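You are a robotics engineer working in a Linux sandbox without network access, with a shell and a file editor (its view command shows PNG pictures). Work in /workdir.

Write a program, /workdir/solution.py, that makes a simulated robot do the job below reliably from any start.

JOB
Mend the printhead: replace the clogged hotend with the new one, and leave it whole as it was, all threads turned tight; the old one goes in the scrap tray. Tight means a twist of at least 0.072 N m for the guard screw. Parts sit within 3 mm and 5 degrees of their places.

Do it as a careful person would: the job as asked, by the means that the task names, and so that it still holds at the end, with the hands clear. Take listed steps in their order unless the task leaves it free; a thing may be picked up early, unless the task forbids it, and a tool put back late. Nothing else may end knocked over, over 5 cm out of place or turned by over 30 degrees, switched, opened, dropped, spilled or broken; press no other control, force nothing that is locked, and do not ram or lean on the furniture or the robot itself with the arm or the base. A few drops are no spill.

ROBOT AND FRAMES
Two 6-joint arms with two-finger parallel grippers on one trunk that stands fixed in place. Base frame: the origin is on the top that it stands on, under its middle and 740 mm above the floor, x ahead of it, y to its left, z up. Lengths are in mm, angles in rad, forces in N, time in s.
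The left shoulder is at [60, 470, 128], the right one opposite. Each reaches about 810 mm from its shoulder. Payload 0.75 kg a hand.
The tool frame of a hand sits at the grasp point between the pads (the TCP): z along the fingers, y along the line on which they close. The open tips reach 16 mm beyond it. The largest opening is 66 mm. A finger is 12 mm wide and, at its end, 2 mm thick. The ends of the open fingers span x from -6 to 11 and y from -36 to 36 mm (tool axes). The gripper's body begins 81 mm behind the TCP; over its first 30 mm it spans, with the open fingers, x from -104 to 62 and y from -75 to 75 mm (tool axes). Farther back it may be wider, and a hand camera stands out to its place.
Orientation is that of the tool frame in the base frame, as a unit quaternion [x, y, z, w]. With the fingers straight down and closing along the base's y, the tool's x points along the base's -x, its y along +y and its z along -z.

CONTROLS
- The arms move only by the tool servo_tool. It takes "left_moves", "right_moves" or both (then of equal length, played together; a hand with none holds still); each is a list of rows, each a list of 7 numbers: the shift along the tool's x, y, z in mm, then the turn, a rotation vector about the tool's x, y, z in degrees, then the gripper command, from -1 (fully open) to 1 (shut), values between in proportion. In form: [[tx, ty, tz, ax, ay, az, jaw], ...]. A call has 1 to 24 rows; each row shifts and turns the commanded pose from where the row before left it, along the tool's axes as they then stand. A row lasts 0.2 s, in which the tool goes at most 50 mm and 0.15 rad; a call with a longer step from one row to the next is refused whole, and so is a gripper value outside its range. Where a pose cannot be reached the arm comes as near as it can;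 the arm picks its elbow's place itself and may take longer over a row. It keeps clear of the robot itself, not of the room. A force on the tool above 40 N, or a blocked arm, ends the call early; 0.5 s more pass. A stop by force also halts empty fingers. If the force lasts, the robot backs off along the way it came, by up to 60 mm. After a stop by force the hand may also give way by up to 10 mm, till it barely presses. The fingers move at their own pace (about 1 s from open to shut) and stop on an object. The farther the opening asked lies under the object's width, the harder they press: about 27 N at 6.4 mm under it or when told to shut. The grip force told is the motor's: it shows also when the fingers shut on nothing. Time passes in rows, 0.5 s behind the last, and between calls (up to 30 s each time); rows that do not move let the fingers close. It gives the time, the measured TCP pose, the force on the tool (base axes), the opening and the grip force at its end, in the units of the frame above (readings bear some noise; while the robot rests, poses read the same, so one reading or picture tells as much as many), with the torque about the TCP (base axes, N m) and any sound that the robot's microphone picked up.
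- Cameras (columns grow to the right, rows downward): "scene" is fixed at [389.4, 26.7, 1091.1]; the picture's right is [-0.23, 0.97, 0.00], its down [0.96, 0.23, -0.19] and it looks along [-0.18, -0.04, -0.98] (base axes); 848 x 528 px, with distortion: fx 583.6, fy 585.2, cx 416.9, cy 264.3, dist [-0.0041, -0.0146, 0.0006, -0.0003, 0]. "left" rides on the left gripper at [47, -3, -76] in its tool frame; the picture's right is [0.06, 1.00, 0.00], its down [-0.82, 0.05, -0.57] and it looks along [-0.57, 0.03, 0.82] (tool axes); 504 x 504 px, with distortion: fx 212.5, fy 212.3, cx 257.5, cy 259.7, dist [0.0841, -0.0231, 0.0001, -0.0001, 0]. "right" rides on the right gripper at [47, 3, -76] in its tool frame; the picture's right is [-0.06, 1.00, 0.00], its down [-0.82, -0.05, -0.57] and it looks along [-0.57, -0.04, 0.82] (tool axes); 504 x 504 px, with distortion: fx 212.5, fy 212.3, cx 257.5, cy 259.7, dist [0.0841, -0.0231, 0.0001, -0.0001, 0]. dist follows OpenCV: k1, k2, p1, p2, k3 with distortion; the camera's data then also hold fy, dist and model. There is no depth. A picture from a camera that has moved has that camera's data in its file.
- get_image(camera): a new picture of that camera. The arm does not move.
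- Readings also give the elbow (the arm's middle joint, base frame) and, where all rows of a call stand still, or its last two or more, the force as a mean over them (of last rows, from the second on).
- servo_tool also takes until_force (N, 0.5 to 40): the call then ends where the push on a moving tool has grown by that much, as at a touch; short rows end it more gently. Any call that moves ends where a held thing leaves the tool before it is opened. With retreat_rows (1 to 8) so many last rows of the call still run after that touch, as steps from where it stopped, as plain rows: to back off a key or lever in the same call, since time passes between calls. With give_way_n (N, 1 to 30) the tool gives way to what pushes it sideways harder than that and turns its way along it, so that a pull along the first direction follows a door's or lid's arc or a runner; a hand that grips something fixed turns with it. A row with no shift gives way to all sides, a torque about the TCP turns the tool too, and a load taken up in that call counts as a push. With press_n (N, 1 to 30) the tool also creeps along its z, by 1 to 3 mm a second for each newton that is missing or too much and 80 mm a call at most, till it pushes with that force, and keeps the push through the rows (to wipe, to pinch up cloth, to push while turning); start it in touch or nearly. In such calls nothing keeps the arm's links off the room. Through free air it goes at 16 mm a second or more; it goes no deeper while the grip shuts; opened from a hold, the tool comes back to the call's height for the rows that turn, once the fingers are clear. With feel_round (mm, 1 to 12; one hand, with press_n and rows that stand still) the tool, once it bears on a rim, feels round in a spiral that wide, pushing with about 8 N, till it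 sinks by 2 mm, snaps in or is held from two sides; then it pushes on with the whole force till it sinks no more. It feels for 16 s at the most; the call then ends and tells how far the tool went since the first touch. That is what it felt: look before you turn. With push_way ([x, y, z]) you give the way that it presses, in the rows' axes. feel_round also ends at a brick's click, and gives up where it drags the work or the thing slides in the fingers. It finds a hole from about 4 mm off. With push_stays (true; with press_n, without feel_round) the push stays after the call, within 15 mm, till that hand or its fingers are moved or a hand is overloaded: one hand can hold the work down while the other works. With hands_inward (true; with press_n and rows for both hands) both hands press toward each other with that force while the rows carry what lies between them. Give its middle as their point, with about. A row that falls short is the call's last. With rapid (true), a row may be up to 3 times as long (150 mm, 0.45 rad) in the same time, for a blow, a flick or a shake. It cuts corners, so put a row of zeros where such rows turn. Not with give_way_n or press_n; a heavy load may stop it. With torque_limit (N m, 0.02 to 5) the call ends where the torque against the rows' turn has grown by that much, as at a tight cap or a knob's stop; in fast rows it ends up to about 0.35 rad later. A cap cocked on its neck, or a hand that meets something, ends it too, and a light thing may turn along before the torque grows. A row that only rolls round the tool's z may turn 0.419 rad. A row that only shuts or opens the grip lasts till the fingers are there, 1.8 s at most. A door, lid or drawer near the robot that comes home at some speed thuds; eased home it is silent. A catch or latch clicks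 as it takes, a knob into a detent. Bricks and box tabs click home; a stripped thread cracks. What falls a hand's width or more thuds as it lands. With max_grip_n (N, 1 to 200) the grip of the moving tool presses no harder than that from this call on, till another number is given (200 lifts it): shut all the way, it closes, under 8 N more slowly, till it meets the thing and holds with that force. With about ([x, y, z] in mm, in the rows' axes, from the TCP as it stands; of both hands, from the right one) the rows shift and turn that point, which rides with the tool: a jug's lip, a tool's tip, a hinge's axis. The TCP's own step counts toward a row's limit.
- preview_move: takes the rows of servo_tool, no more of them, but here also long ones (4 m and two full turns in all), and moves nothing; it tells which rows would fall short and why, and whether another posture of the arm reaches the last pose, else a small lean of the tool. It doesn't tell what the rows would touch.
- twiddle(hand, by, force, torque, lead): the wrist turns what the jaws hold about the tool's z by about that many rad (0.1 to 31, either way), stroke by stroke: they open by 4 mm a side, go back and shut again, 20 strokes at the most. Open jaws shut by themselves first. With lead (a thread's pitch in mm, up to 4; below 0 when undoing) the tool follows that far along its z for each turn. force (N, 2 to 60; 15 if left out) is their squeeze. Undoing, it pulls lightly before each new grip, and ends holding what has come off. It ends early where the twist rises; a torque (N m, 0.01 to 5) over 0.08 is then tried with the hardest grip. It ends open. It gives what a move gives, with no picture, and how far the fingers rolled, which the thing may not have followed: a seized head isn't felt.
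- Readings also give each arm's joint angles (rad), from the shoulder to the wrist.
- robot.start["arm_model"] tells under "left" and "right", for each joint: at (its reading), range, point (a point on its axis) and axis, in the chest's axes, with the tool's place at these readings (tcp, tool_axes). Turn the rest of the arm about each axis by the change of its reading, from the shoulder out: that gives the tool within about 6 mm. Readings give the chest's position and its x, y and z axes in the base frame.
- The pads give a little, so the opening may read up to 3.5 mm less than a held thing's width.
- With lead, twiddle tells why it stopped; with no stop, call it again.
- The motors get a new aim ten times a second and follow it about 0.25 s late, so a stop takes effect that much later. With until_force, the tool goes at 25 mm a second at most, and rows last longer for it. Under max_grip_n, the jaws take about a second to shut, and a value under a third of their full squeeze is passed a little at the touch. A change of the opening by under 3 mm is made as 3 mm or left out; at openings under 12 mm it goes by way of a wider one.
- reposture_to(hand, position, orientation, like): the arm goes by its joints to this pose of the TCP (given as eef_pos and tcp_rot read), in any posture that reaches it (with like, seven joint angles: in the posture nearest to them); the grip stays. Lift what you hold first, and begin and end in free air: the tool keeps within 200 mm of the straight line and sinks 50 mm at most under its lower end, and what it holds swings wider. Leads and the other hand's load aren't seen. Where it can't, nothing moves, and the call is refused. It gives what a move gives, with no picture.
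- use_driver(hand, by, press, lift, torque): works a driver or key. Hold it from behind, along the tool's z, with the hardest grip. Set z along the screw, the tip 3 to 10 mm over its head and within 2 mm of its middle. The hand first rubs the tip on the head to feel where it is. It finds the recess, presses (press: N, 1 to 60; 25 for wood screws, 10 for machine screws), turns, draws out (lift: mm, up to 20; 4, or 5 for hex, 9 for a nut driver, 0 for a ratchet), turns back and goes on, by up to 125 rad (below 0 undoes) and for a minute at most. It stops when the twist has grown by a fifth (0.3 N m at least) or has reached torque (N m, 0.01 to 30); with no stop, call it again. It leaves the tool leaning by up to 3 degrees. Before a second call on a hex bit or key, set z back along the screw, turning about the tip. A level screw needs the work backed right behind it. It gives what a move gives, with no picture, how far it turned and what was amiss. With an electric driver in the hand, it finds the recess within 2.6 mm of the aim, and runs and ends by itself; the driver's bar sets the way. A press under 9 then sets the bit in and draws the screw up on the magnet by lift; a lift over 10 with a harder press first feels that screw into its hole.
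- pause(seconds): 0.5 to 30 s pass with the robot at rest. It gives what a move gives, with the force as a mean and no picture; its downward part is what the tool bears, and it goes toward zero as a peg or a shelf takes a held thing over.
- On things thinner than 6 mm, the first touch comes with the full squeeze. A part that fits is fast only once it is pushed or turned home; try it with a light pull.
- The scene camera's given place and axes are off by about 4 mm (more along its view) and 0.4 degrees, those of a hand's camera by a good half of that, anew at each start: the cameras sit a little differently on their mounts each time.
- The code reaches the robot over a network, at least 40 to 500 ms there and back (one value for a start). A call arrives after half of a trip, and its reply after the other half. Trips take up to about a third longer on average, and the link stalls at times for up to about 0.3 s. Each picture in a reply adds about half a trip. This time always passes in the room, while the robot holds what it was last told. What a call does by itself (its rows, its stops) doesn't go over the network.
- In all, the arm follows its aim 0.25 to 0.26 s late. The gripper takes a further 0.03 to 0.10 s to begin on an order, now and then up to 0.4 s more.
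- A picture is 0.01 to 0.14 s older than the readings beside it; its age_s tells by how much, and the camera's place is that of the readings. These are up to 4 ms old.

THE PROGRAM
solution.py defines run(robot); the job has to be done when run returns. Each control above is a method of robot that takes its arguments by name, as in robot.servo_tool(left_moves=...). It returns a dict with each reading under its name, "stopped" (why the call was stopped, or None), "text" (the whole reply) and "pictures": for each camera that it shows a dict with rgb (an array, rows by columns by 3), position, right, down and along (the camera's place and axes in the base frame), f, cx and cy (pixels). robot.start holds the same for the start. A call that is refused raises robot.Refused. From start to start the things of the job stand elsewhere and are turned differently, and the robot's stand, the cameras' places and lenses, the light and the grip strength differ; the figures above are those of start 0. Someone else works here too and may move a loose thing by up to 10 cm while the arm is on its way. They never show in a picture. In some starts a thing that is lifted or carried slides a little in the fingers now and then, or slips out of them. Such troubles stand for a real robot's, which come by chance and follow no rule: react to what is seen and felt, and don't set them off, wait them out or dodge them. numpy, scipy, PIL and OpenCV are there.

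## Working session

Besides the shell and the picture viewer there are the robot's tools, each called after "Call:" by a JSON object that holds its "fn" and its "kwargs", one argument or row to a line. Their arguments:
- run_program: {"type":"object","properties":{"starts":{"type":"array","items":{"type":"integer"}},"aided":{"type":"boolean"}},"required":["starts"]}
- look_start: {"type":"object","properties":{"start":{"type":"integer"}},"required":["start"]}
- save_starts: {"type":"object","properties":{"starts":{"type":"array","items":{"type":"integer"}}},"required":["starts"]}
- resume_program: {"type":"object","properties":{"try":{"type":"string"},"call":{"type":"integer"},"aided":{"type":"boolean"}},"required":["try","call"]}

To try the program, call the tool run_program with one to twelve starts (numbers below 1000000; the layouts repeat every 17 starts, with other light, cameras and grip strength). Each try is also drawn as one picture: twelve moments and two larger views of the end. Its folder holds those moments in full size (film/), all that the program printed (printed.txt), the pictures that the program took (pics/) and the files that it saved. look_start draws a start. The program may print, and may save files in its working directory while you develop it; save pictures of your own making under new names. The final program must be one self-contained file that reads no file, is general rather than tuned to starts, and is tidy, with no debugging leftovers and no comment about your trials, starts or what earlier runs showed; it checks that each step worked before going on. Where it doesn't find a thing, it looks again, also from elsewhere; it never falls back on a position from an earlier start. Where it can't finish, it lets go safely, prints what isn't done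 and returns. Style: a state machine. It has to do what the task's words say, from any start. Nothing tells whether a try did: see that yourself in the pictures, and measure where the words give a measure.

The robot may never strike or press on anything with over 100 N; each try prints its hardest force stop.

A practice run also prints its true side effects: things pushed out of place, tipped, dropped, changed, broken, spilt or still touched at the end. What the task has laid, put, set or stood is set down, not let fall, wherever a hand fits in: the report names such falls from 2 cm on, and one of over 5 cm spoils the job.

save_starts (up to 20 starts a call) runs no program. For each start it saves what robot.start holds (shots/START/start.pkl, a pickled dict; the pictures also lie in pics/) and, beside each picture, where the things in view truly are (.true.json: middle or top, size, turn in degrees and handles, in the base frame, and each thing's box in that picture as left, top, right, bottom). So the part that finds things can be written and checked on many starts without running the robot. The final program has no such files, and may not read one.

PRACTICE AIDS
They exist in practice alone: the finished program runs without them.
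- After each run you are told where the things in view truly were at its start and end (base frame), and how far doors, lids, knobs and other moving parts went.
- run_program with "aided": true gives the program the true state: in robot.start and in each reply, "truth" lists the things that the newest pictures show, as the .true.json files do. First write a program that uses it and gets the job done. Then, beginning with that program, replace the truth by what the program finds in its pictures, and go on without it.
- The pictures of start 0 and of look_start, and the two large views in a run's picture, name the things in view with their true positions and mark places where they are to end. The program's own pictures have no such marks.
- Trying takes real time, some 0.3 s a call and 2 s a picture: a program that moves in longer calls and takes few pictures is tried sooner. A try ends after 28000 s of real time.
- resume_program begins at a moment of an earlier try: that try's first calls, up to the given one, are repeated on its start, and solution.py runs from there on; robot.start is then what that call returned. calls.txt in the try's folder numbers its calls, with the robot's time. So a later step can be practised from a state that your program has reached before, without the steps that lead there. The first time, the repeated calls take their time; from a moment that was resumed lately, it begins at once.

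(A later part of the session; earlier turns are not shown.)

```bash
cd /workdir && cat src/50_bench.py
```

```text
# --------------------------------------------------------------------------- the bench: what is where

MARGIN = 22.0
ON_TABLE = (3, 3, 1.5, 0.01, 0.01, 0.05)
SPOTTED = (8, 8, 2, 0.01, 0.01, 0.12)
IN_HAND = (1.5, 1.5, 1.5, 0.03, 0.03, 0.03)


def apart(these, those):
    """The least gap between two sets of balls."""
    return (np.linalg.norm(these[:, None, :3] - those[:, :3], axis=2) - these[:, 3:] - those[:, 3]).min()


class Thing:
    """A thing, where it is (in the base frame, or on a hand or another thing) and how well that is known."""

    def __init__(self, name, shape, rest=0.0):
        self.name, self.shape, self.rest = name, shape, rest
        self.on = self.place = None
        self.loosen(ON_TABLE)

    @property
    def pose(self):
        return self.place if self.on is None else self.on.pose @ self.place

    @property
    def middle(self):
        return apply(self.pose, self.shape.mark)

    def put(self, frame, on=None, doubt=ON_TABLE):
        self.on, self.place = on, frame if on is None else inverse(on.pose) @ frame
        self.loosen(doubt)

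    def loosen(self, doubt):
        self.doubt = np.diag(np.square(doubt, dtype=float))

    def rides(self, *carriers):
        return self in carriers or self.on in carriers or (isinstance(self.on, Thing) and self.on.rides(*carriers))


class Room:
    """A map, made from pictures, of how far each spot lies from anything but bare table."""

    CORNER, STEP = np.array([-200.0, -480.0]), 4.0

    def __init__(self, pictures):
        xs, ys = (np.arange(low, high, self.STEP) for low, high in zip(self.CORNER, (500, 480)))
        cells = grid(xs, ys, [0.0]).reshape(len(xs), len(ys), 3)
        central = (np.abs(cells[..., 0] - 120) < 170) & (np.abs(cells[..., 1]) < 350)
        bare = np.zeros(central.shape, bool)
        for picture in pictures:
            shown = picture.shows(cells) & (apply(inverse(picture.camera), cells)[..., 2] > 30)
            colour = sample(picture.log, picture.pixels(cells)) @ np.transpose([PALE, GREEN, BRIGHT])
            off = np.abs(colour - np.median(colour[shown & central], axis=0))
            bare |= shown & (off < (0.17, 0.07, 0.6)).all(2)
        self.map = cv2.distanceTransform(np.uint8(np.pad(bare[1:-1, 1:-1], 1)), cv2.DIST_L2, 5) * self.STEP

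    def __call__(self, points):
        return sample(self.map, ((points[:, :2] - self.CORNER) / self.STEP)[:, ::-1])


class Bench:
    """Keeps track of the things, looks for them, and leads the arms among them."""

    def __init__(self, robot, arms, nest, things):
        self.robot, self.arms, self.nest, self.all = robot, arms, nest, things
        self.scene_change = np.eye(4)

    @property
    def things(self):
        return [thing for thing in self.all if thing.place is not None]

    # ---- looking

    def scene_picture(self):
        picture = Picture(self.robot.get_image(camera="scene")["pictures"]["scene"])
        picture.camera = self.scene_change @ picture.camera
        return picture

    def observe(self, arm, *subjects, picture=None, hand=(1.2, 0.006)):
        """Fits the subjects, what they carry and, if the printhead is near, the hand's pose to a picture of the hand.

        Gives for each thing the share of its outline that was where the fit has it.
        """
        picture = picture or arm.picture()
        tool, to_camera = arm.pose, inverse(picture.camera)
        near_nest = norm(picture.camera[:3, 3] - self.nest.middle) < 340 and picture.shows(self.nest.pose[None, :3, 3])[0]
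        drawn = [thing for thing in self.things if thing.rides(*subjects, *[self.nest] * int(near_nest))
                 and (thing.shape is not SCREW or thing in subjects)]
        roots = {arm: np.diag(np.repeat(hand, 3))} if near_nest else {}
        roots.update({thing: np.linalg.cholesky(thing.doubt + np.diag([0.08] * 3 + [0.001] * 3) ** 2)
                      for thing in drawn if thing is not self.nest})
        slots = {item: slice(6 * k, 6 * k + 6) for k, item in enumerate(roots)}
        hands = {other: other.pose for other in self.arms}

        def change(item, x):
            return from_twist(roots[item] @ x[slots[item]]) if item in roots else np.eye(4)

        def pose_at(item, x):
            if isinstance(item, Arm):
                return hands[item] @ change(item, x)
            own = item.place @ about(item.shape.mark, change(item, x))
            return own if item.on is None else pose_at(item.on, x) @ own

        def scene(x):
            view = inverse(pose_at(arm, x) @ arm.mount)
            return [(thing.shape, view @ pose_at(thing, x)) for thing in drawn]

        start = np.zeros(6 * len(roots))
        for item, root in roots.items():
            shape, frame = (PRINTHEAD, self.nest.pose) if item is arm else (item.shape, item.pose)
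            width = np.linalg.norm(root * np.array([1, 1, 1, 50, 50, 50])[:, None], 2)
            if width > 2.0:
                view = inverse(pose_at(arm, start) @ arm.mount)

                def frame_at(x):
                    if item is arm:
                        return inverse(tool @ from_twist(root @ x) @ arm.mount) @ frame
                    return view @ frame @ about(shape.mark, from_twist(root @ x))

                start[slots[item]] = scatter(picture, shape, frame_at, width)
        blockers = [(thing.shape, to_camera @ thing.pose) for thing in self.things if thing not in drawn]
        fit = Fit(picture, scene, np.ones(len(start)), (7, 5, 3, 2, 1.5), start, blockers)
        shares = {thing: fit.hits[k] / max(fit.shown[k], 8) for k, thing in enumerate(drawn)}
        if near_nest and shares[self.nest] > 0.45 and fit.hits[drawn.index(self.nest)] > 20:
            arm.sighted(pose_at(arm, fit.x), roots[arm] @ fit.covariance[:6, :6] @ roots[arm].T)
        for thing in drawn:
            if thing in roots and shares[thing] > 0.45:
                thing.place = thing.place @ about(thing.shape.mark, change(thing, fit.x))
                thing.doubt = roots[thing] @ fit.covariance[slots[thing], slots[thing]] @ roots[thing].T
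        return shares

    def spot(self, thing, pictures, span=None, shape=None, sure=0.5):
        """Searches pictures for a thing on the table, everywhere or within span of its last place.

        A thing that was seen from close by and is still there keeps its pose.
        """
        region = () if span is None else (thing.middle[:2], (span, span))
        found = []
        for picture in pictures:
            found += [pair for pair in search(picture, shape or thing.shape, thing.rest, *region) if pair[0] > sure]
            if any(share > sure + 0.15 for share, _ in found):
                break
        if not found:
            return False

        def merit(pair):
            return pair[0] - (0 if thing.place is None else 0.04 * abs(wrap(yaw_of(pair[1]) - yaw_of(thing.pose))))

        frame = level(max(found, key=merit)[1], thing.rest)
        if thing.place is None or thing.doubt[0, 0] > 4 ** 2 or norm(apply(frame, thing.shape.mark) - thing.middle) > 15:
            thing.put(frame, doubt=SPOTTED)
        return True

    def lookouts(self):
        """Pictures from the scene camera, then from the free hands at one lookout after the other."""
        yield self.scene_picture()
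        for radius, turn in ((230, 0), (330, 0.45), (330, -0.4), (230, 0.9)):
            for arm in self.arms:
                if not self.load(arm) and self.travel(arm, self.perch(arm, radius, turn), must=False):
                    yield arm.picture()

    def find(self, thing, **options):
        if not self.spot(thing, self.lookouts(), **options):
            raise Trouble(f"the {thing.name} is not to be seen")

    def sight(self, arm, thing):
        """Brings a thing on the table up to date from where the hand is. Tells whether it was about where it should be."""
        picture, before = arm.picture(), thing.pose
        share = self.observe(arm, thing, picture=picture)[thing]
        if share < 0.7:
            seen = thing.place, thing.doubt
            thing.loosen(SPOTTED)
            if self.spot(thing, [picture], 140) and self.observe(arm, thing, picture=picture)[thing] > max(share + 0.1, 0.55):
                return False
            thing.place, thing.doubt = seen
            if share < 0.5:
                thing.loosen(SPOTTED)
                raise Trouble(f"the {thing.name} is not where it was")
        return norm(thing.middle - apply(before, thing.shape.mark)) < 8 and abs(wrap(yaw_of(thing.pose) - yaw_of(before))) < 0.12

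    # ---- moving among the things

    def load(self, arm):
        return [thing for thing in self.things if thing.rides(arm)]

    def carried(self, arm):
        """Points all over what a hand holds, in the tool's frame."""
        into = inverse(arm.pose)
        return np.vstack([np.zeros((0, 3))] + [apply(into @ thing.pose, thing.shape.points) for thing in self.load(arm)])

    def bulk(self, arm, q, opening=None, carried=None):
        """What a hand holds, the hand and its forearm at joint angles q, as balls."""
        carried = self.carried(arm) if carried is None else carried
        return np.vstack([np.c_[apply(arm.forward(q), carried), np.full(len(carried), 1.0)], arm.balls(q, opening)])

    def clearance(self, arm, ignore=(), opening=None, table=True, laden=True):
        """A function that gives, for joint angles, the least gap between the arm with its load and all else."""
        carried = self.carried(arm) if laden else np.zeros((0, 3))
        obstacles = [(MAST, np.eye(4))] + [(thing.shape, inverse(thing.pose)) for thing in self.things
                                           if not thing.rides(arm, *ignore)]
        other = arm.other
        other_q = other.joints(other.pose)
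        others = np.vstack([other.trunk_balls(other_q)] + [other.balls(other_q)] * (other not in ignore))

        def gap(q):
            balls = self.bulk(arm, q, opening, carried)
            gaps = [(shape.distance(apply(into, balls[:, :3])) - balls[:, 3]).min() for shape, into in obstacles]
            low = balls if table else balls[balls[:, 3] > 20]
            return min(*gaps, apart(balls, others), apart(balls[:-7], arm.trunk_balls(q)), (low[:, 2] - low[:, 3]).min())

        return gap

    def choose(self, arm, options, good=MARGIN, least=4.0, **settings):
        """Of lists of poses, the first that the arm reaches with a good gap, or else the one with the best gap."""
        gap, best = self.clearance(arm, **settings), (least, None)
        for poses in options:
            if all(arm.reaches(tool) for tool in poses):
                room = min(gap(arm.joints(tool)) for tool in poses)
                if room >= good:
                    return poses
                if room > best[0]:
                    best = room, poses
        return best[1]

    def perch(self, arm, radius=230, turn=0.0):
        """A pose high over the arm's own side of the table, from which its camera overlooks the middle."""
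        heading = arm.heading((200, 0)) - turn * np.sign(arm.heading((200, 0)))
        return leaning((*(arm.shoulder[:2] + radius * np.array([np.cos(heading), np.sin(heading)])), 330), heading, 0)

    def travel(self, arm, target, opening=None, must=True, meet=False):
        """Takes the hand to a true pose by a way that keeps clear of everything.

        Unless the two are to meet, the other hand first goes to its perch if it is in the way.
        """
        other = arm.other
        if not meet:
            theirs = other.balls(other.joints(other.pose))
            way = np.linspace(arm.joints(arm.pose), arm.joints(target), 6)[1:]
            if min(apart(self.bulk(arm, q), theirs) for q in way) < MARGIN / 2 and other.pose[2, 3] < 320:
                self.travel(other, self.perch(other), meet=True)
        ends = [arm.pose, target]
        start, goal = (arm.joints(tool) for tool in ends)
        gap = self.clearance(arm, opening=max(arm.opening, opening or 0))
        end_gaps = [gap(start), gap(goal)]

        def raised(tool, height, inward):
            pull = unit(np.r_[arm.shoulder[:2] - tool[:2, 3], 0])
            places = (shift(*(pull * way + Z * (height - tool[2, 3]))) @ tool for way in range(inward, inward + 200, 20))
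            return arm.joints(next((place for place in places if arm.reaches(place)), tool))

        def steps(a, b):
            way = norm(arm.forward(a)[:3, 3] - arm.forward(b)[:3, 3])
            count = int(max(way / 28, np.abs(b - a)[:5].max() / 0.09, abs(b - a)[5] / 0.12)) + 1
            return list(np.linspace(a, b, count + 1)[1:]) if np.abs(b - a).max() > 1e-4 else []

        top, best = max(tool[2, 3] for tool in ends), (-np.inf, None, 0)
        for rise, inward in ((None, 0), (0, 0), (30, 0), (70, 0), (30, 90), (130, 0), (130, 90), (200, 0), (200, 120), (280, 120)):
            stops = [start] + [raised(tool, top + rise, inward) for tool in ends if rise is not None] + [goal]
            path = [q for a, b in zip(stops, stops[1:]) for q in steps(a, b)] or [goal]
            gaps = np.array([gap(q) for q in path])
            places = np.array([arm.forward(q)[:3, 3] for q in path])
            needs = [end_gap + 0.25 * np.linalg.norm(places - tool[:3, 3], axis=1) for end_gap, tool in zip(end_gaps, ends)]
            spare = (gaps - np.minimum(np.min(needs, axis=0), MARGIN)).min()
            if spare > best[0]:
                best = spare, path, gaps.min()
            if spare > -3:
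                break
        spare, path, least = best
        if not arm.reaches(target) or (spare < -3 and least < 4) or (end_gaps[1] < 10 and not must):
            if must:
                raise Trouble(f"the {arm.side} hand has no clear way")
            return False
        offsets = np.linspace(arm.joints(arm.read) - start, arm.joints(arm.reading_for(target)) - goal, len(path) + 1)[1:]
        arm.follow(np.array(path) + offsets, opening)
        return True
```

```bash
cd /workdir && sed -n 1,400p src/60_job.py
```

```text
# --------------------------------------------------------------------------- the job

STEPS = ("survey", "calibrate", "unscrew", "guard_off", "duct_off", "clamp_off", "old_out", "scrap", "fetch_new", "new_in",
         "clamp_on", "duct_on", "guard_on", "tighten", "finish")
PAD = shift(-3.8, 0, 0)
NECK = (POST_X, 0, 35)
BLOCK_TOP, DRIVER_REST, DRIVER_WIDTH, DRIVER_WEIGHT = 70.0, 6.0, 41.3, 4.5
SEATED = (0.4, 0.4, 0.4, 0.005, 0.005, 0.008)
JOLTED = (0.8, 0.8, 0.15, 0.002, 0.002, 0.015)
RETRY_OFFSETS = ((0, 0), (0, 0), (0.6, 0), (-0.6, 0), (0, 0.7), (0, -0.7), (1.2, 0), (-1.2, 0))


class Part(Thing):
    """A part of the printhead, and how it is handled.

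    foot is its lowest height when seated, pinch where the fingertips take it, width what the jaws then read,
    and meets how far above its seat it first touches what guides it.
    """

    def __init__(self, name, shape, foot, pinch, yaw, width, opening, meets, leans=(0,)):
        super().__init__(name, shape, -foot)
        self.width, self.opening, self.meets = width, opening, meets
        self.lift = 66 - foot + 4 * (shape is GUARD)
        self.grasps = [downward(pinch, (yaw + turn) * DEG) @ spin(Y, lean * DEG) @ shift(0, 0, -TIP) @ PAD
                       for lean in leans for turn in (0, 180)]


class Screw(Thing):
    def __init__(self, name, side):
        super().__init__(name, SCREW)
        self.seat, self.state, self.height = shift(POST_X, side * POST_Y), "unknown", 0.0

    def stands(self, height, state):
        """Notes how far the screw stands above its tight place in the guard."""
        self.place, self.height, self.state = self.seat @ shift(0, 0, height), height, state
        self.loosen((0.4, 0.4, 0.6, 0.005, 0.005, 0.008))


class Job:
    """The state machine. Each state does one step, checks it, and names the next state."""

    def __init__(self, robot):
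        self.robot = robot
        self.arms = [Arm(robot, "left"), Arm(robot, "right")]
        self.near, self.far = self.arms
        self.near.other, self.far.other = self.far, self.near
        self.nest, self.carriage = Thing("printhead", NEST), Thing("carriage", CARRIAGE)
        self.guard = Part("fan guard", GUARD, 50, (-26, 0, 51), 90, 51, 66, 7)
        self.duct = Part("fan duct", DUCT, 10, (-26, 0, 41.3), 90, 50.5, 66, 14)
        self.clamp = Part("neck clamp", CLAMP, 29.3, (-7, 0, 35), 90, 12.7, 30, 22)
        self.old = Part("clogged hotend", OLD_HOTEND, 12, (-29, 0, 18), 180, 20.8, 38, 7, (0, 20, -20, 38, -38))
        self.new = Part("new hotend", NEW_HOTEND, 12, (-29, 0, 18), 180, 20.8, 38, 7, (0, 20, -20, 38, -38))
        self.fan = Thing("small fan", FAN)
        self.screws = [Screw("left guard screw", 1), Screw("right guard screw", -1)]
        self.driver, self.block = Thing("electric driver", DRIVER, DRIVER_REST), Thing("tool block", BLOCK)
        self.tray, self.leaflet = Thing("scrap tray", TRAY), Thing("leaflet", LEAFLET)
        self.driver.width = DRIVER_WIDTH
        self.bench = Bench(robot, self.arms, self.nest, [
            self.nest, self.carriage, self.old, self.new, self.clamp, self.duct, self.fan, self.guard, *self.screws,
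            self.driver, self.block, self.tray, self.leaflet])
        self.room = None
        self.bar = self.bar_as_found = self.driver_home = None

    def run(self, state="survey"):
        failures = dict.fromkeys(STEPS, 0)
        while state != "done":
            following = self.attempt(getattr(self, state))
            failures[state] += following is None or following != "done" and STEPS.index(following) <= STEPS.index(state)
            if failures[state] > 5:
                return self.give_up(state)
            state = following or state
        print("Done: the new hotend is in, the guard screws are tight, and the clogged hotend lies in the scrap tray.")

    # ---- states

    def survey(self):
        """Lifts both hands, and finds the printhead and what stands in the way."""
        for arm in self.arms:
            self.rise(arm)
        self.bench.find(self.nest, shape=PRINTHEAD)
        self.carriage.put(self.nest.pose, self.nest, JOLTED)
        for part in (self.old, self.clamp, self.duct, self.guard):
            part.put(self.nest.pose, self.carriage, SEATED)
        self.fan.put(self.nest.pose, self.duct, SEATED)
        for screw in self.screws:
            screw.put(self.nest.pose @ screw.seat, self.guard, SEATED)
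        self.near, self.far = sorted(self.arms, key=lambda arm: norm(arm.shoulder - self.nest.middle))
        pictures = [self.bench.scene_picture()] + [arm.picture() for arm in self.arms]
        for thing in (self.leaflet, self.block, self.driver, self.tray, self.new):
            self.bench.spot(thing, pictures)
        return "calibrate"

    def calibrate(self):
        """Learns on the printhead what each arm's readings are off by, and then places all things anew."""
        guard = self.guard.middle
        self.near.stand_doubt = np.array([15, 15, 3, 0.003, 0.003, 0.02])
        self.learn_arm(self.near, [[self.near.facing(guard, turn + twist, tilt, distance + more) for more in (0, 40, 90) for twist in (0, -turn / 3)]
                                   for turn, tilt, distance in ((0, 0, 230), (85, 0, 160), (-85, 0, 160), (0, 25, 180))])
        change = self.near.anchor()
        self.bench.scene_change = change @ self.bench.scene_change
        for thing in self.bench.things:
            thing.place = change @ thing.place if thing.on is None else thing.place
        self.near.stand_doubt = self.far.stand_doubt
        self.bench.travel(self.near, self.bench.perch(self.near))
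        guard = self.guard.middle
        self.learn_arm(self.far, [[self.far.facing(guard, turn, tilt, distance) for distance in (210, 250, 300, 360) for turn in turns]
                                  for tilt, turns in ((15, (0, 20, -20)), (38, (0, 15, -15)), (25, (35, -35, 20, -20)))])
        self.look_round()
        for thing in (self.block, self.driver, self.tray, self.new):
            if thing.place is None:
                self.bench.find(thing)
        return "unscrew"

    def unscrew(self):
        self.work_screws("loose")
        return "guard_off"

    def guard_off(self):
        if self.guard.on is self.carriage:
            self.map_room()
            self.take(self.near, self.guard)
            if not self.draw_off(self.guard):
                for screw in self.screws:
                    screw.state = "unknown"
                return "unscrew"
        self.park(self.guard, self.near)
        return "duct_off"

    def duct_off(self):
        self.remove(self.duct)
        self.park(self.duct, self.near)
        return "clamp_off"

    def clamp_off(self):
        self.remove(self.clamp)
        self.park(self.clamp, self.near)
        return "old_out"

    def old_out(self):
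        if self.old.on is self.carriage:
            self.map_room()
        self.remove(self.old)
        if self.old.on is self.near:
            self.hand_over(self.old, self.near, self.far, self.old.grasps)
        return "scrap"

    def scrap(self):
        """Sets the clogged hotend down in the tray."""
        bench, far, old = self.bench, self.far, self.old
        if old.on is not far:
            bench.travel(self.near, bench.perch(self.near))
            self.take(far, old)
            far.move(shift(0, 0, 45) @ far.pose)
            self.check_hold(far, old)
        for _ in range(3):
            frames = (self.tray.pose @ flat(x, y, yaw * DEG, 4 + old.rest) @ shift(32)
                      for x, y in ((0, 0), (12, 0), (-12, 0), (0, 8), (0, -8)) for yaw in range(0, 360, 30))
            options = sorted(([shift(0, 0, up) @ frame @ inverse(old.place) for up in (0, 70)] for frame in frames),
                             key=lambda poses: abs(far.joints(poses[0])[5]) // 0.9)
            poses = bench.choose(far, options, opening=old.opening, ignore=[self.tray], table=False)
            if not poses:
                raise Trouble("no way into the scrap tray")
            bench.travel(far, poses[1])
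            if bench.sight(far, self.tray):
                break
        self.lay(far, old, poses[0] @ old.place)
        old.put(old.pose, self.tray)
        if bench.observe(far, self.tray)[self.tray] < 0.4 or np.abs(apply(old.place, (-32, 0, 0))[:2]).max() > 40:
            raise Trouble("the clogged hotend is not seen to lie in the tray")
        bench.travel(far, bench.perch(far))
        return "fetch_new"

    def fetch_new(self):
        """Sees to it that the new hotend lies where the near hand can take it the right way round."""
        new, wanted = self.new, self.new.grasps[:1]
        holder = new.on if new.on in self.arms else None
        if not holder and self.grasp_for(self.near, new, new.pose, wanted, least=9) is None:
            holder = next((arm for arm in (self.near, self.far) if self.grasp_for(arm, new, new.pose, new.grasps, least=9) is not None), self.far)
            self.map_room()
            self.take(holder, new)
            holder.move(shift(0, 0, 35) @ holder.pose)
        if holder:
            self.hand_over(new, holder, self.near, wanted)
            self.bench.travel(holder, self.bench.perch(holder))
        return "new_in"

    def new_in(self):
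        if self.new.on is None and self.grasp_for(self.near, self.new, self.new.pose, self.new.grasps[:1]) is None:
            return "fetch_new"
        self.install(self.new, self.new.grasps[:1])
        return "clamp_on"

    def clamp_on(self):
        self.install(self.clamp)
        return "duct_on"

    def duct_on(self):
        self.install(self.duct)
        return "guard_on"

    def guard_on(self):
        self.install(self.guard)
        self.inspect_screws()
        if max(screw.height for screw in self.screws) > THREAD + 1.7:
            raise Trouble("a screw has not found its post")
        return "tighten"

    def tighten(self):
        self.work_screws("tight")
        return "finish"

    def finish(self):
        """Takes the hands clear, and has a last look at the printhead and the tray."""
        self.check_seated(self.guard)
        self.bench.travel(self.near, self.bench.perch(self.near), FULL_OPENING)
        self.bench.travel(self.far, self.bench.perch(self.far), FULL_OPENING)
        return "done"

    # ---- getting one's bearings

    def rise(self, arm):
        """Leans the arm back, which lifts the hand out of whatever it is among, and takes it to its perch."""
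        q = arm.joints(arm.read)
        leans = (q - np.array([0, lean, 0, 0, 0, 0]) for lean in np.arange(0.04, 0.8, 0.04))
        path = list(itertools.takewhile(lambda leant: arm.forward(leant)[2, 3] < 360, leans))
        arm.follow(path or [q], FULL_OPENING)
        self.bench.travel(arm, self.bench.perch(arm), FULL_OPENING)

    def learn_arm(self, arm, views):
        """Looks at the printhead from one pose out of each list of views."""
        chosen = [poses[0] for poses in (self.bench.choose(arm, ([view] for view in options), good=45, least=20) for options in views) if poses]
        if not any(self.bench.travel(arm, view) and arm.calibrate_camera() for view in chosen):
            raise Trouble(f"the {arm.side} camera does not show its fingers")
        for view in chosen:
            self.bench.travel(arm, view)
            doubt = ((14, 0.07), (6, 0.04), (3, 0.015))[min(len(arm.sightings), 2)]
            self.bench.observe(arm, hand=doubt)
        if len(arm.sightings) < 2:
            raise Trouble(f"the {arm.side} camera does not show the printhead")

    def look_round(self):
        """Takes the free hands to their perches, and looks again for all that stands loose on the table."""
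        free = [arm for arm in (self.far, self.near) if not self.bench.load(arm)]
        pictures = [arm.picture() for arm in free if self.bench.travel(arm, self.bench.perch(arm), FULL_OPENING, must=False)]
        pictures.append(self.bench.scene_picture())
        for thing in self.bench.all:
            if thing.on is None and thing is not self.nest and (thing.place is not None or thing in (self.leaflet, self.tray, self.block, self.driver, self.new)):
                self.bench.spot(thing, pictures, None if thing.place is None else 150)

    def map_room(self):
        """Notes where the table is bare."""
        for arm in self.arms:
            self.bench.travel(arm, self.bench.perch(arm), FULL_OPENING)
        self.room = Room([arm.picture() for arm in self.arms] + [self.bench.scene_picture()])

    # ---- taking and laying parts

    def grasp_for(self, arm, part, frame, grasps, least=4):
        """The best of the grasps for a part that lies at frame, or None."""
        ignore = [part, arm.other] + [self.nest] * int(part.on is self.carriage)
        options = ([frame @ grasp, shift(0, 0, 45) @ frame @ grasp] for grasp in grasps)
        poses = self.bench.choose(arm, options, 16, least, ignore=ignore, opening=part.opening, table=False, laden=False)
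        return poses and inverse(frame) @ poses[0]

    def take(self, arm, part, grasps=None):
        """Shuts the fingers on a part, where it sits or lies."""
        bench, seated = self.bench, part.on is self.carriage
        grasps = sorted(grasps or part.grasps, key=lambda grasp: (round(tilt_of(grasp), 1), abs(arm.joints(part.pose @ grasp)[5]) > 2.2))
        for _ in range(4):
            grasp = self.grasp_for(arm, part, part.pose, grasps)
            if grasp is None:
                raise Trouble(f"the {arm.side} hand cannot get at the {part.name}")
            bench.travel(arm, shift(0, 0, 45) @ part.pose @ grasp, part.opening)
            if not seated:
                part.doubt = part.doubt + np.diag(ON_TABLE) ** 2
            if bench.observe(arm) if seated else bench.sight(arm, part):
                break
        arm.move(shift(0, 0, 17) @ part.pose @ grasp, 14)
        if not seated:
            part.loosen((1.5, 1.5, 1, 0.006, 0.006, 0.03))
        if bench.observe(arm, part)[part] < 0.45 and not seated:
            raise Trouble(f"the {part.name} is gone from under the hand")
        arm.settle(shift(0, 0, 0 if seated else 4) @ part.pose @ grasp, 0.6 if seated else 1.2, 5, (0, 0, TIP))
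        if not seated:
            arm.nudge(-2 * Z, -4 * Z)
        if abs(arm.grip(0) - part.width) > 2.5:
            arm.grip(part.opening)
            raise Trouble(f"the fingers did not shut on the {part.name} as they should")
        part.put(part.pose, arm, IN_HAND)

    def check_hold(self, arm, thing):
        """Makes sure that a thing is still in the fingers, and sees how it lies there now."""
        if arm.opening < thing.width - 4:
            raise Trouble(f"the {thing.name} has slipped from the fingers")
        picture, before, fits = arm.picture(), thing.place, []
        for doubt in (IN_HAND, (5, 5, 5, 0.15, 0.15, 0.15)):
            thing.put(arm.pose @ before, arm, doubt)
            share = self.bench.observe(arm, thing, picture=picture)[thing]
            fits.append((share - 0.08 * len(fits), thing.place, thing.doubt))
            if share > 0.7:
                break
        _, thing.place, thing.doubt = max(fits, key=lambda fit: fit[0])

    def raised(self, part):
        """How far a part is above its seat, in line with the posts."""
        return apply(inverse(self.carriage.pose) @ part.pose, NECK)[2] - NECK[2]

    def carriage_lifted(self, look):
        """Tells, by a look, whether the carriage has come up out of its nest."""
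        carriage = self.carriage
        carriage.loosen((0.8, 0.8, 1.5, 0.025, 0.025, 0.015))
        look()
        lifted = carriage.place[2, 3] > 1.5 or tilt_of(carriage.place) > 0.025
        carriage.place = level(carriage.place, 0)
        carriage.loosen(JOLTED)
        return lifted

    def draw_off(self, part):
        """Lifts a part that the fingers hold off the carriage, rocking it where it binds. If it won't come, lets go."""
        arm, start = self.near, self.near.pose
        posts = apply(self.carriage.pose, (POST_X, 0, 42))
        rockings = [(X, 2.5), (Z, 1.5), (X, 2.5), (Y, 2)] if part is not self.guard else []
        for height in (8, part.meets + 4):
            arm.move(shift(0, 0, height) @ start, 2.5, touch=True)
            for axis, angle in rockings:
                if arm.pose[2, 3] - start[2, 3] > height - 2.7:
                    break
                turns = [spin(self.carriage.pose[:3, :3] @ axis, side * angle * DEG) for side in (1, 1, 1, -1, -1, -1) * 2 + (0, 0)]
                arm.follow([arm.joints(arm.reading_for(shift(0, 0, height) @ about(posts, turn) @ start)) for turn in turns], touch=True)
            if self.carriage_lifted(lambda: self.check_hold(arm, part)) or self.raised(part) < height - 4.5:
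                arm.move(shift(0, 0, 1) @ start, 3, touch=True)
                self.let_go(arm, part, self.carriage.pose, self.carriage)
                return False
        arm.move(shift(0, 0, part.lift) @ start, 8)
        self.check_hold(arm, part)
        return True

    def remove(self, part, grasps=None):
        """Takes a part off the carriage, with a fresh grip as often as it binds."""
        for _ in range(6):
            if part.on is not self.carriage:
                return
            self.take(self.near, part, grasps)
            self.draw_off(part)
        if part.on is self.carriage:
            raise Trouble(f"the {part.name} does not come off")

    def let_go(self, arm, part, frame, on=None):
        arm.ease()
        arm.grip(part.opening)
        part.put(frame, on, SEATED if on is self.carriage else ON_TABLE)
        arm.move(shift(0, 0, 45) @ arm.pose, 12)

    def lay(self, arm, part, frame):
        """Sets a part down at a level pose, feeling for the ground."""
        def aim(height):
            return shift(0, 0, height) @ frame @ inverse(part.place)

        self.bench.travel(arm, aim(45))
        self.check_hold(arm, part)
        arm.move(aim(7), 13)
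        for height in (-2, -4.5, -7):
            arm.move(aim(height), 2.5, touch=True)
            if arm.pose[2, 3] - aim(height)[2, 3] > 1.8:
                break
        if arm.pose[2, 3] - aim(0)[2, 3] > 5:
            raise Trouble(f"something is in the way under the {part.name}")
        self.let_go(arm, part, level(part.pose, frame[2, 3]))

    def free_spot(self, arm, part, towards, yaws, suits=lambda frame: True):
        """A place on the bare table, as near to a point as may be, for the part that a hand holds."""
        fingers = np.array([(0, side * (part.opening / 2 + 8), TIP) for side in (1, -1)])
        footprint = np.vstack([part.shape.points, apply(inverse(part.place), fingers)])
        waiting = [thing.middle[:2] for thing in (self.new, self.old) if thing.on is None]
        cells = grid(np.arange(-150, 450, 15), np.arange(-420, 421, 15))
        cells = cells[self.room(cells) > 14]

        def options():
            for cell in cells[np.argsort(np.linalg.norm(cells - towards, axis=1))][:500]:
                for yaw in yaws:
                    frame = flat(*cell, yaw, part.rest) @ shift(-part.grasps[0][0, 3])
                    points = apply(frame, footprint)
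                    if self.room(points).min() > 13 and all(np.linalg.norm(points[:, :2] - other, axis=1).min() > 75 for other in waiting):
                        poses = [shift(0, 0, up) @ frame @ inverse(part.place) for up in (0, 50)]
                        if all(map(arm.reaches, poses)) and suits(frame):
                            yield poses

        poses = self.bench.choose(arm, options(), 26, 8, opening=part.opening, table=False)
        if not poses:
            raise Trouble(f"no room on the table for the {part.name}")
        return poses[0] @ part.place

    def park(self, part, arm):
        """Lays the part that a hand holds on the table, on that hand's side of the printhead."""
        if part.on is arm:
            side = unit(arm.shoulder[:2] - self.nest.middle[:2])
            yaws = yaw_of(self.nest.pose) + np.array([0, 45, -45, 90, -90]) * DEG
            self.lay(arm, part, self.free_spot(arm, part, apply(self.nest.pose, GUARD.mark)[:2] + 130 * side, yaws))
```

```bash
cd /workdir && sed -n 400,760p src/60_job.py
```

```text
            self.lay(arm, part, self.free_spot(arm, part, apply(self.nest.pose, GUARD.mark)[:2] + 130 * side, yaws))
            self.bench.sight(arm, part)

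    def hand_over(self, part, giver, taker, grasps):
        """Lays a hotend down where the taker can get at it by one of the grasps."""
        def suits(frame):
            return self.grasp_for(taker, part, frame, grasps, least=14) is not None

        yaws = yaw_of(part.pose) + np.array([0, 45, -45, 90, -90, 135, -135, 180]) * DEG
        self.lay(giver, part, self.free_spot(giver, part, (self.nest.middle[0], 0), yaws, suits))
        self.bench.sight(giver, part)

    # ---- putting parts in

    def install(self, part, grasps=None):
        """Takes a part from the table, or off again if it sits askew, and lowers it onto its seat."""
        arm, bench = self.near, self.bench
        self.remove(part, grasps)
        if part.on is not arm:
            self.take(arm, part, grasps)
            arm.move(shift(0, 0, 30) @ arm.pose, 10)

        def aim(height, offset=(0, 0)):
            return self.carriage.pose @ shift(*offset, height) @ inverse(part.place)

        bench.travel(arm, aim(part.lift + 6))
        self.check_hold(arm, part)
        arm.move(aim(part.meets + 6), 10)
        for offset in RETRY_OFFSETS:
            self.check_hold(arm, part)
            arm.settle(aim(part.meets + 2, offset), 0.5, 4, apply(part.place, NECK))
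            if self.lower(part) < part.meets - 3:
                break
            arm.move(aim(part.meets + 6), 4)
        else:
            raise Trouble(f"the {part.name} does not find its seat")
        self.let_go(arm, part, self.carriage.pose, self.carriage)
        self.check_seated(part)

    def lower(self, part):
        """Lowers a part from just above its guides for as long as it sinks. Gives how high it is left."""
        arm, height = self.near, part.meets
        arm.nudge(-2.5 * Z, -5.5 * Z)
        for _ in range(3):
            if part in (self.clamp, self.duct):
                arm.feel(3, 5)
            self.check_hold(arm, part)
            height, before = self.raised(part), height
            if height < 1 or before - height < 1.5:
                break
            if part not in (self.clamp, self.duct):
                arm.nudge(*np.linspace(0, -(height + 1) * Z, 3)[1:])
        return height

    def check_seated(self, part):
        self.carriage.loosen(JOLTED)
        part.loosen((1, 1, 2.5, 0.03, 0.03, 0.02))
        share = self.bench.observe(self.near, part)[part]
        if share < 0.55 or self.raised(part) > 1.8 or tilt_of(part.place) > 3 * DEG:
            raise Trouble(f"the {part.name} does not sit right")
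        part.put(self.carriage.pose, self.carriage, SEATED)

    # ---- the electric driver

    def work_screws(self, wanted):
        if any(screw.state != wanted for screw in self.screws):
            self.take_driver()
            self.set_bar(wanted == "tight")
            for screw in sorted(self.screws, key=lambda screw: norm(screw.middle - self.far.shoulder)):
                if screw.state != wanted:
                    self.turn_screw(screw, wanted)
        if self.driver.on is self.far:
            self.set_bar(self.bar_as_found)
            self.stow_driver()
        self.inspect_screws()
        for screw in self.screws:
            if screw.state != wanted:
                raise Trouble(f"the {screw.name} is not {wanted} yet")

    def over(self, screw, height, turn=0.0):
        """The driver's pose with its tip so high over a screw's head."""
        point = screw.middle + Z * height
        return flat(*point[:2], self.far.heading(point) - np.pi / 2 + turn, point[2])

    def read_bar(self, picture):
        """Sees toward which side the bar's red end points, and whether it sticks out."""
        frame = inverse(picture.camera) @ self.driver.pose
        bars = list(itertools.product((1, -1), (False, True)))
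        nudged = [frame @ shift(x, 0, z) for x in (0, -1, 1) for z in (0, -1, 1)]
        self.bar = max(bars, key=lambda bar: contrast(picture, bar_shape(*bar), nudged, 1.6).max())

    def take_driver(self):
        bench, far, driver = self.bench, self.far, self.driver
        if driver.on is far:
            return
        holds = [leaning((0, 0, 146), np.pi / 2, tilt * DEG) for tilt in (36, 40, 44, 48)]
        hold = next((hold for hold in holds if all(far.reaches(self.over(screw, 35) @ hold) for screw in self.screws)), holds[-1])
        for _ in range(4):
            ways = sorted((driver.pose, driver.pose @ spin(Z, np.pi)), key=lambda way: -way[:2, 1] @ (driver.middle - far.shoulder)[:2])
            poses = bench.choose(far, ([way @ hold @ shift(0, 0, -back) for back in (0, 75)] for way in ways), 8, 0, ignore=[driver], opening=FULL_OPENING)
            if not poses:
                raise Trouble("the far hand cannot get at the driver")
            driver.put(poses[0] @ inverse(hold), doubt=(5, 5, 2, 0.03, 0.03, 0.08))
            bench.travel(far, poses[1], FULL_OPENING)
            if bench.sight(far, driver):
                break
        far.move(driver.pose @ hold @ shift(0, 0, -38), 14)
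        driver.loosen((2, 2, 1.5, 0.02, 0.02, 0.04))
        self.block.put(flat(*apply(driver.pose, (0, 0, 60))[:2], yaw_of(self.block.pose)))
        picture = far.picture()
        if bench.observe(far, driver, self.block, picture=picture)[driver] < 0.5:
            raise Trouble("the driver is gone from before the hand")
        self.read_bar(picture)
        self.bar_as_found = self.bar[1] if self.bar_as_found is None else self.bar_as_found
        self.driver_home = inverse(self.block.pose) @ flat(*self.block.pose[:2, 3], yaw_of(driver.pose))
        far.move(driver.pose @ hold, 10, touch=True)
        far.settle(driver.pose @ hold, 0.8, 3)
        if abs(far.grip(0) - driver.width) > 3:
            far.grip(FULL_OPENING)
            raise Trouble("the fingers did not shut on the driver as they should")
        driver.put(driver.pose, far)
        far.weight, start = DRIVER_WEIGHT, far.pose
        for height, step in ((10, 3), (35, 8), (62, 8), (BLOCK_TOP + 24, 13)):
            far.move(shift(0, 0, height) @ start, step)
        self.check_hold(far, driver)

    def stow_driver(self):
        bench, far, driver, block = self.bench, self.far, self.driver, self.block

        def aim(height, x=0, y=0):
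            return block.pose @ self.driver_home @ shift(x, y, height) @ inverse(driver.place)

        for _ in range(3):
            poses = bench.choose(far, ([aim(BLOCK_TOP + 26, x, y)] for y in (-62, -45) for x in (22, -22)), 14, 0)
            bench.travel(far, poses[0] if poses else aim(BLOCK_TOP + 26))
            self.check_hold(far, driver)
            block.loosen(ON_TABLE)
            if bench.sight(far, block):
                break
        far.move(aim(BLOCK_TOP + 16), 14)
        tip = driver.place[:3, 3]
        for x, y in ((0, 0), (0, 3.5), (0, -3.5), (3.5, 0), (-3.5, 0), (0, 7), (0, -7)):
            far.move(aim(BLOCK_TOP + 9, x, y), 5)
            far.settle(aim(BLOCK_TOP + 5, x, y), 0.9, 4, tip)
            far.move(aim(BLOCK_TOP - 6, x, y), 3, touch=True)
            if driver.pose[2, 3] < block.pose[2, 3] + BLOCK_TOP - 3:
                break
        else:
            raise Trouble("the driver does not find its hole")
        for height in (BLOCK_TOP - 16, 14, DRIVER_REST - 1):
            far.move(aim(height, x, y), 7 if height > 10 else 3, touch=True)
            if driver.pose[2, 3] > block.pose[2, 3] + height + 6:
                raise Trouble("the driver does not go into its hole")
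        far.weight = 0.0
        far.ease()
        far.grip(FULL_OPENING)
        driver.put(level(driver.pose, DRIVER_REST), doubt=(3, 3, 2, 0.03, 0.03, 0.05))
        far.move(far.pose @ shift(0, 0, -75), 14)
        bench.sight(far, driver)

    def set_bar(self, driving):
        """Pinches the bar's end in with the near hand, while the far hand holds the driver out to it."""
        bench, near, far, driver = self.bench, self.near, self.far, self.driver
        if self.bar[1] == driving:
            return
        side = -self.bar[0] if driving else self.bar[0]
        pinch = leaning((3 * side, -5, 109), -np.pi / 2, 70 * DEG) @ spin(Z, -side * 14 * DEG) @ shift(0, 0, -TIP) @ PAD
        yaw = far.heading(near.shoulder) - np.pi / 2
        stations = [flat(x, y, yaw, z) @ spin(X, 15 * DEG) @ shift(0, 0, -102)
                    for z in (260, 300) for x in (170, 140, 210, 250) for y in (0, 40, -40)]
        near_gap = bench.clearance(near, [far], FULL_OPENING)
        fitting = [station for station in stations
                   if all(near.reaches(tool) and near_gap(near.joints(tool)) > MARGIN for tool in (station @ pinch, station @ pinch @ shift(0, 0, -70)))]
        bench.travel(near, bench.perch(near), FULL_OPENING)
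        poses = bench.choose(far, ([station @ inverse(driver.place)] for station in fitting))
        if not poses:
            raise Trouble("no room to switch the driver")
        bench.travel(far, poses[0])
        self.check_hold(far, driver)
        bench.travel(near, driver.pose @ pinch @ shift(0, 0, -70), meet=True)
        for back, doubt in ((32, (5, 5, 5, 0.03, 0.03, 0.03)), (0, (2, 2, 2, 0.02, 0.02, 0.02))):
            driver.loosen(doubt)
            if bench.observe(near, driver)[driver] < 0.45:
                raise Trouble("the near camera does not show the driver")
            near.move(driver.pose @ pinch @ shift(0, 0, -back), 10)
        near.move(driver.pose @ pinch)
        for force in (8, 18, 32):
            if near.grip(0, max_grip_n=force) < 47.5 or "click" in near.heard:
                break
        near.grip(FULL_OPENING, max_grip_n=200)
        near.move(near.pose @ shift(0, 0, -70), 14)
        driver.loosen(IN_HAND)
        picture = near.picture()
        bench.observe(near, driver, picture=picture)
        self.read_bar(picture)
        bench.travel(near, bench.perch(near), meet=True)
        self.check_hold(far, driver)
        if self.bar[1] != driving:
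            raise Trouble("the driver's bar did not switch")

    def turn_screw(self, screw, wanted):
        """Sets the bit into a screw under the eyes of both hands, and pushes, which makes the driver run."""
        bench, near, far, driver = self.bench, self.near, self.far, self.driver
        hovers = ([self.over(screw, 24, turn * DEG) @ inverse(driver.place)] for turn in (0, 10, -10, 20, -20))
        poses = bench.choose(far, hovers, ignore=[self.nest, near])
        if not poses:
            raise Trouble(f"the driver does not reach the {screw.name}")
        turn = yaw_of(poses[0] @ driver.place) - yaw_of(self.over(screw, 0))

        def aim(height):
            return self.over(screw, height, turn) @ inverse(driver.place)

        def watch(view):
            bench.travel(near, view, FULL_OPENING, meet=True)
            if bench.observe(near, driver, screw)[driver] < 0.45:
                raise Trouble("the near camera does not show the bit")

        bench.travel(far, poses[0])
        self.check_hold(far, driver)
        far.move(aim(12), 6)
        pairs = ([near.facing(screw.middle, side + swing, tilt, distance, 33) for side in (40, -40)]
                 for swing in (0, 20, -20, 40, -40) for distance in (235, 265) for tilt in (22, 12))
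        views = bench.choose(near, pairs, 18, 8)
        if not views:
            raise Trouble(f"no clear view of the {screw.name}")
        for _ in range(5):
            views.sort(key=lambda view: norm(view[:3, 3] - near.pose[:3, 3]))
            driver.loosen((2, 2, 2, 0.01, 0.01, 0.01))
            watch(views[0])
            watch(views[1])
            done = self.set_bit(screw, aim) and self.run_driver(wanted)
            self.draw_bit()
            if done:
                screw.stands(0 if wanted == "tight" else THREAD, wanted)
            else:
                screw.loosen((0.5, 0.5, 2, 0.003, 0.003, 0.003))
            far.move(aim(24 if done else 14), 6)
            self.check_hold(far, driver)
            if done:
                return
        raise Trouble(f"the {screw.name} does not turn {wanted}")

    @property
    def bit_height(self):
        """How far the bit's tip is above where it stands in a tight screw."""
        return apply(inverse(self.carriage.pose), self.driver.pose[:3, 3])[2] - HEAD_TOP + RECESS

    def set_bit(self, screw, aim):
        """Lowers the bit lightly onto a screw. Tells whether it came to stand in the recess."""
        far, driver = self.far, self.driver
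        for within in (1.2, 0.8):
            far.settle(aim(4), within, 3, driver.place[:3, 3])
            self.bench.observe(self.near, driver)
        far.nudge(-3 * Z, -6 * Z, -9 * Z)
        miss = driver.pose[:3, 3] - screw.middle
        return norm(miss[:2]) < 2 and miss[2] < 1.5

    def run_driver(self, wanted):
        """Pushes on the driver, which makes it run, till its clutch clicks or the screw has risen out of its thread."""
        start, heights = self.driver.pose[:2, 3], []
        for _ in self.far.press([4, 8] + [13] * 16):
            heights.append(self.bit_height)
            if norm(self.driver.pose[:2, 3] - start) > 4:
                break
            if wanted == "tight" and "click" in self.far.heard:
                return heights[-1] < THREAD / 2
            if wanted == "loose" and len(heights) > 7 and heights[-1] - heights[-4] < 0.4:
                return heights[-1] > THREAD / 2 or heights[-1] - min(heights) > 0.8 * THREAD
        return False

    def draw_bit(self):
        """Lifts the bit out of the recess, turning it to and fro so that it does not take the carriage along."""
        far, start, tip = self.far, self.far.pose, self.driver.pose[:3, 3]
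        for swing in (2.5, 4, 6):
            steps = [(0, swing), (0, swing), (1, 0.5), (2, swing), (3, 0.5), (4, swing), (4.5, swing / 2), (4.5, swing / 2)]
            far.follow([far.joints(far.reading_for(shift(0, 0, up) @ about(tip, spin(Z, turn * DEG)) @ start))
                        for up, turn in steps], touch=True)
            if not self.carriage_lifted(lambda: self.bench.observe(self.near, self.driver)):
                return
        raise Trouble("the bit sticks in the screw")

    def inspect_screws(self):
        """Looks from close by how far each screw's head stands above its tight place."""
        bench, near = self.bench, self.near
        between = apply(self.guard.pose, (POST_X, 0, HEAD_TOP))
        views = bench.choose(near, ([near.facing(between, turn, tilt, distance)]
                                    for distance in (140, 165) for tilt in (32, 22) for turn in (0, 30, -30, 60, -60)))
        if not views:
            raise Trouble("no clear view of the screws")
        bench.travel(near, views[0], FULL_OPENING)
        picture = near.picture()
        bench.observe(near, picture=picture)
        for screw in self.screws:
            frame = inverse(near.pose @ near.mount) @ self.guard.pose @ screw.seat
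            fits = [(height, Fit(picture, lambda x: [(SCREW, frame @ shift(x[0], x[1], x[2] + height))], (0.6, 0.6, 1.2), (2.5, 1.5)))
                    for height in (0, 2, THREAD, 7)]
            height, fit = max(fits, key=lambda pair: pair[1].firm[0])
            if fit.share[0] < 0.35:
                raise Trouble(f"the {screw.name} is not to be seen")
            height += fit.x[2]
            contradicts = height > 1.8 if screw.state == "tight" else height < 2.2
            screw.stands(height, "unknown" if contradicts else screw.state)

    # ---- when a step fails

    def recover(self):
        """Notes what the hands have lost, takes them clear, and looks at everything anew."""
        for arm in self.arms:
            arm.ease()
            for thing in [thing for thing in self.bench.things if thing.on is arm]:
                if arm.opening < thing.width - 4:
                    thing.put(level(thing.pose, thing.rest), doubt=SPOTTED)
                    arm.weight = 0.0
                elif isinstance(thing, Part) and self.on_guides(thing):
                    self.let_go(arm, thing, self.carriage.pose, self.carriage)
        for arm in (self.near, self.far):
            self.back_off(arm)
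        self.look_round()

    def on_guides(self, part):
        place = apply(inverse(self.carriage.pose) @ part.pose, NECK) - NECK
        return norm(place[:2]) < 2 and place[2] < part.meets - 3

    def back_off(self, arm):
        """Draws a hand out from among things: an empty one backward, a laden one upward."""
        laden = bool(self.bench.load(arm))
        gap = self.bench.clearance(arm)
        if not laden:
            arm.grip(min(arm.opening + 14, FULL_OPENING), max_grip_n=200)
        for _ in range(4):
            target = shift(0, 0, 25) @ arm.pose if laden else arm.pose @ shift(0, 0, -25)
            if gap(arm.joints(arm.pose)) > 12 or not arm.reaches(target):
                break
            arm.move(target, 7, touch=True)

    def give_up(self, state):
        """Puts down what the hands hold, takes them clear, and tells what is left to do."""
        for arm in self.arms:
            for thing in [thing for thing in self.bench.things if thing.on is arm]:
                for _ in range(3):
                    if thing.on is arm:
                        self.attempt(self.stow_driver if thing is self.driver else lambda: self.park(thing, arm))
            self.attempt(lambda: self.bench.travel(arm, self.bench.perch(arm)))
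        print("Not done:", ", ".join(STEPS[STEPS.index(state):]))

    def attempt(self, step):
        """Gives what a step gives; if it fails, says why and recovers as far as that goes."""
        for action in (step, self.recover, self.recover):
            try:
                return action()
            except (Trouble, self.robot.Refused) as trouble:
                print("Trouble:", trouble)


def run(robot):
    Job(robot).run()
```

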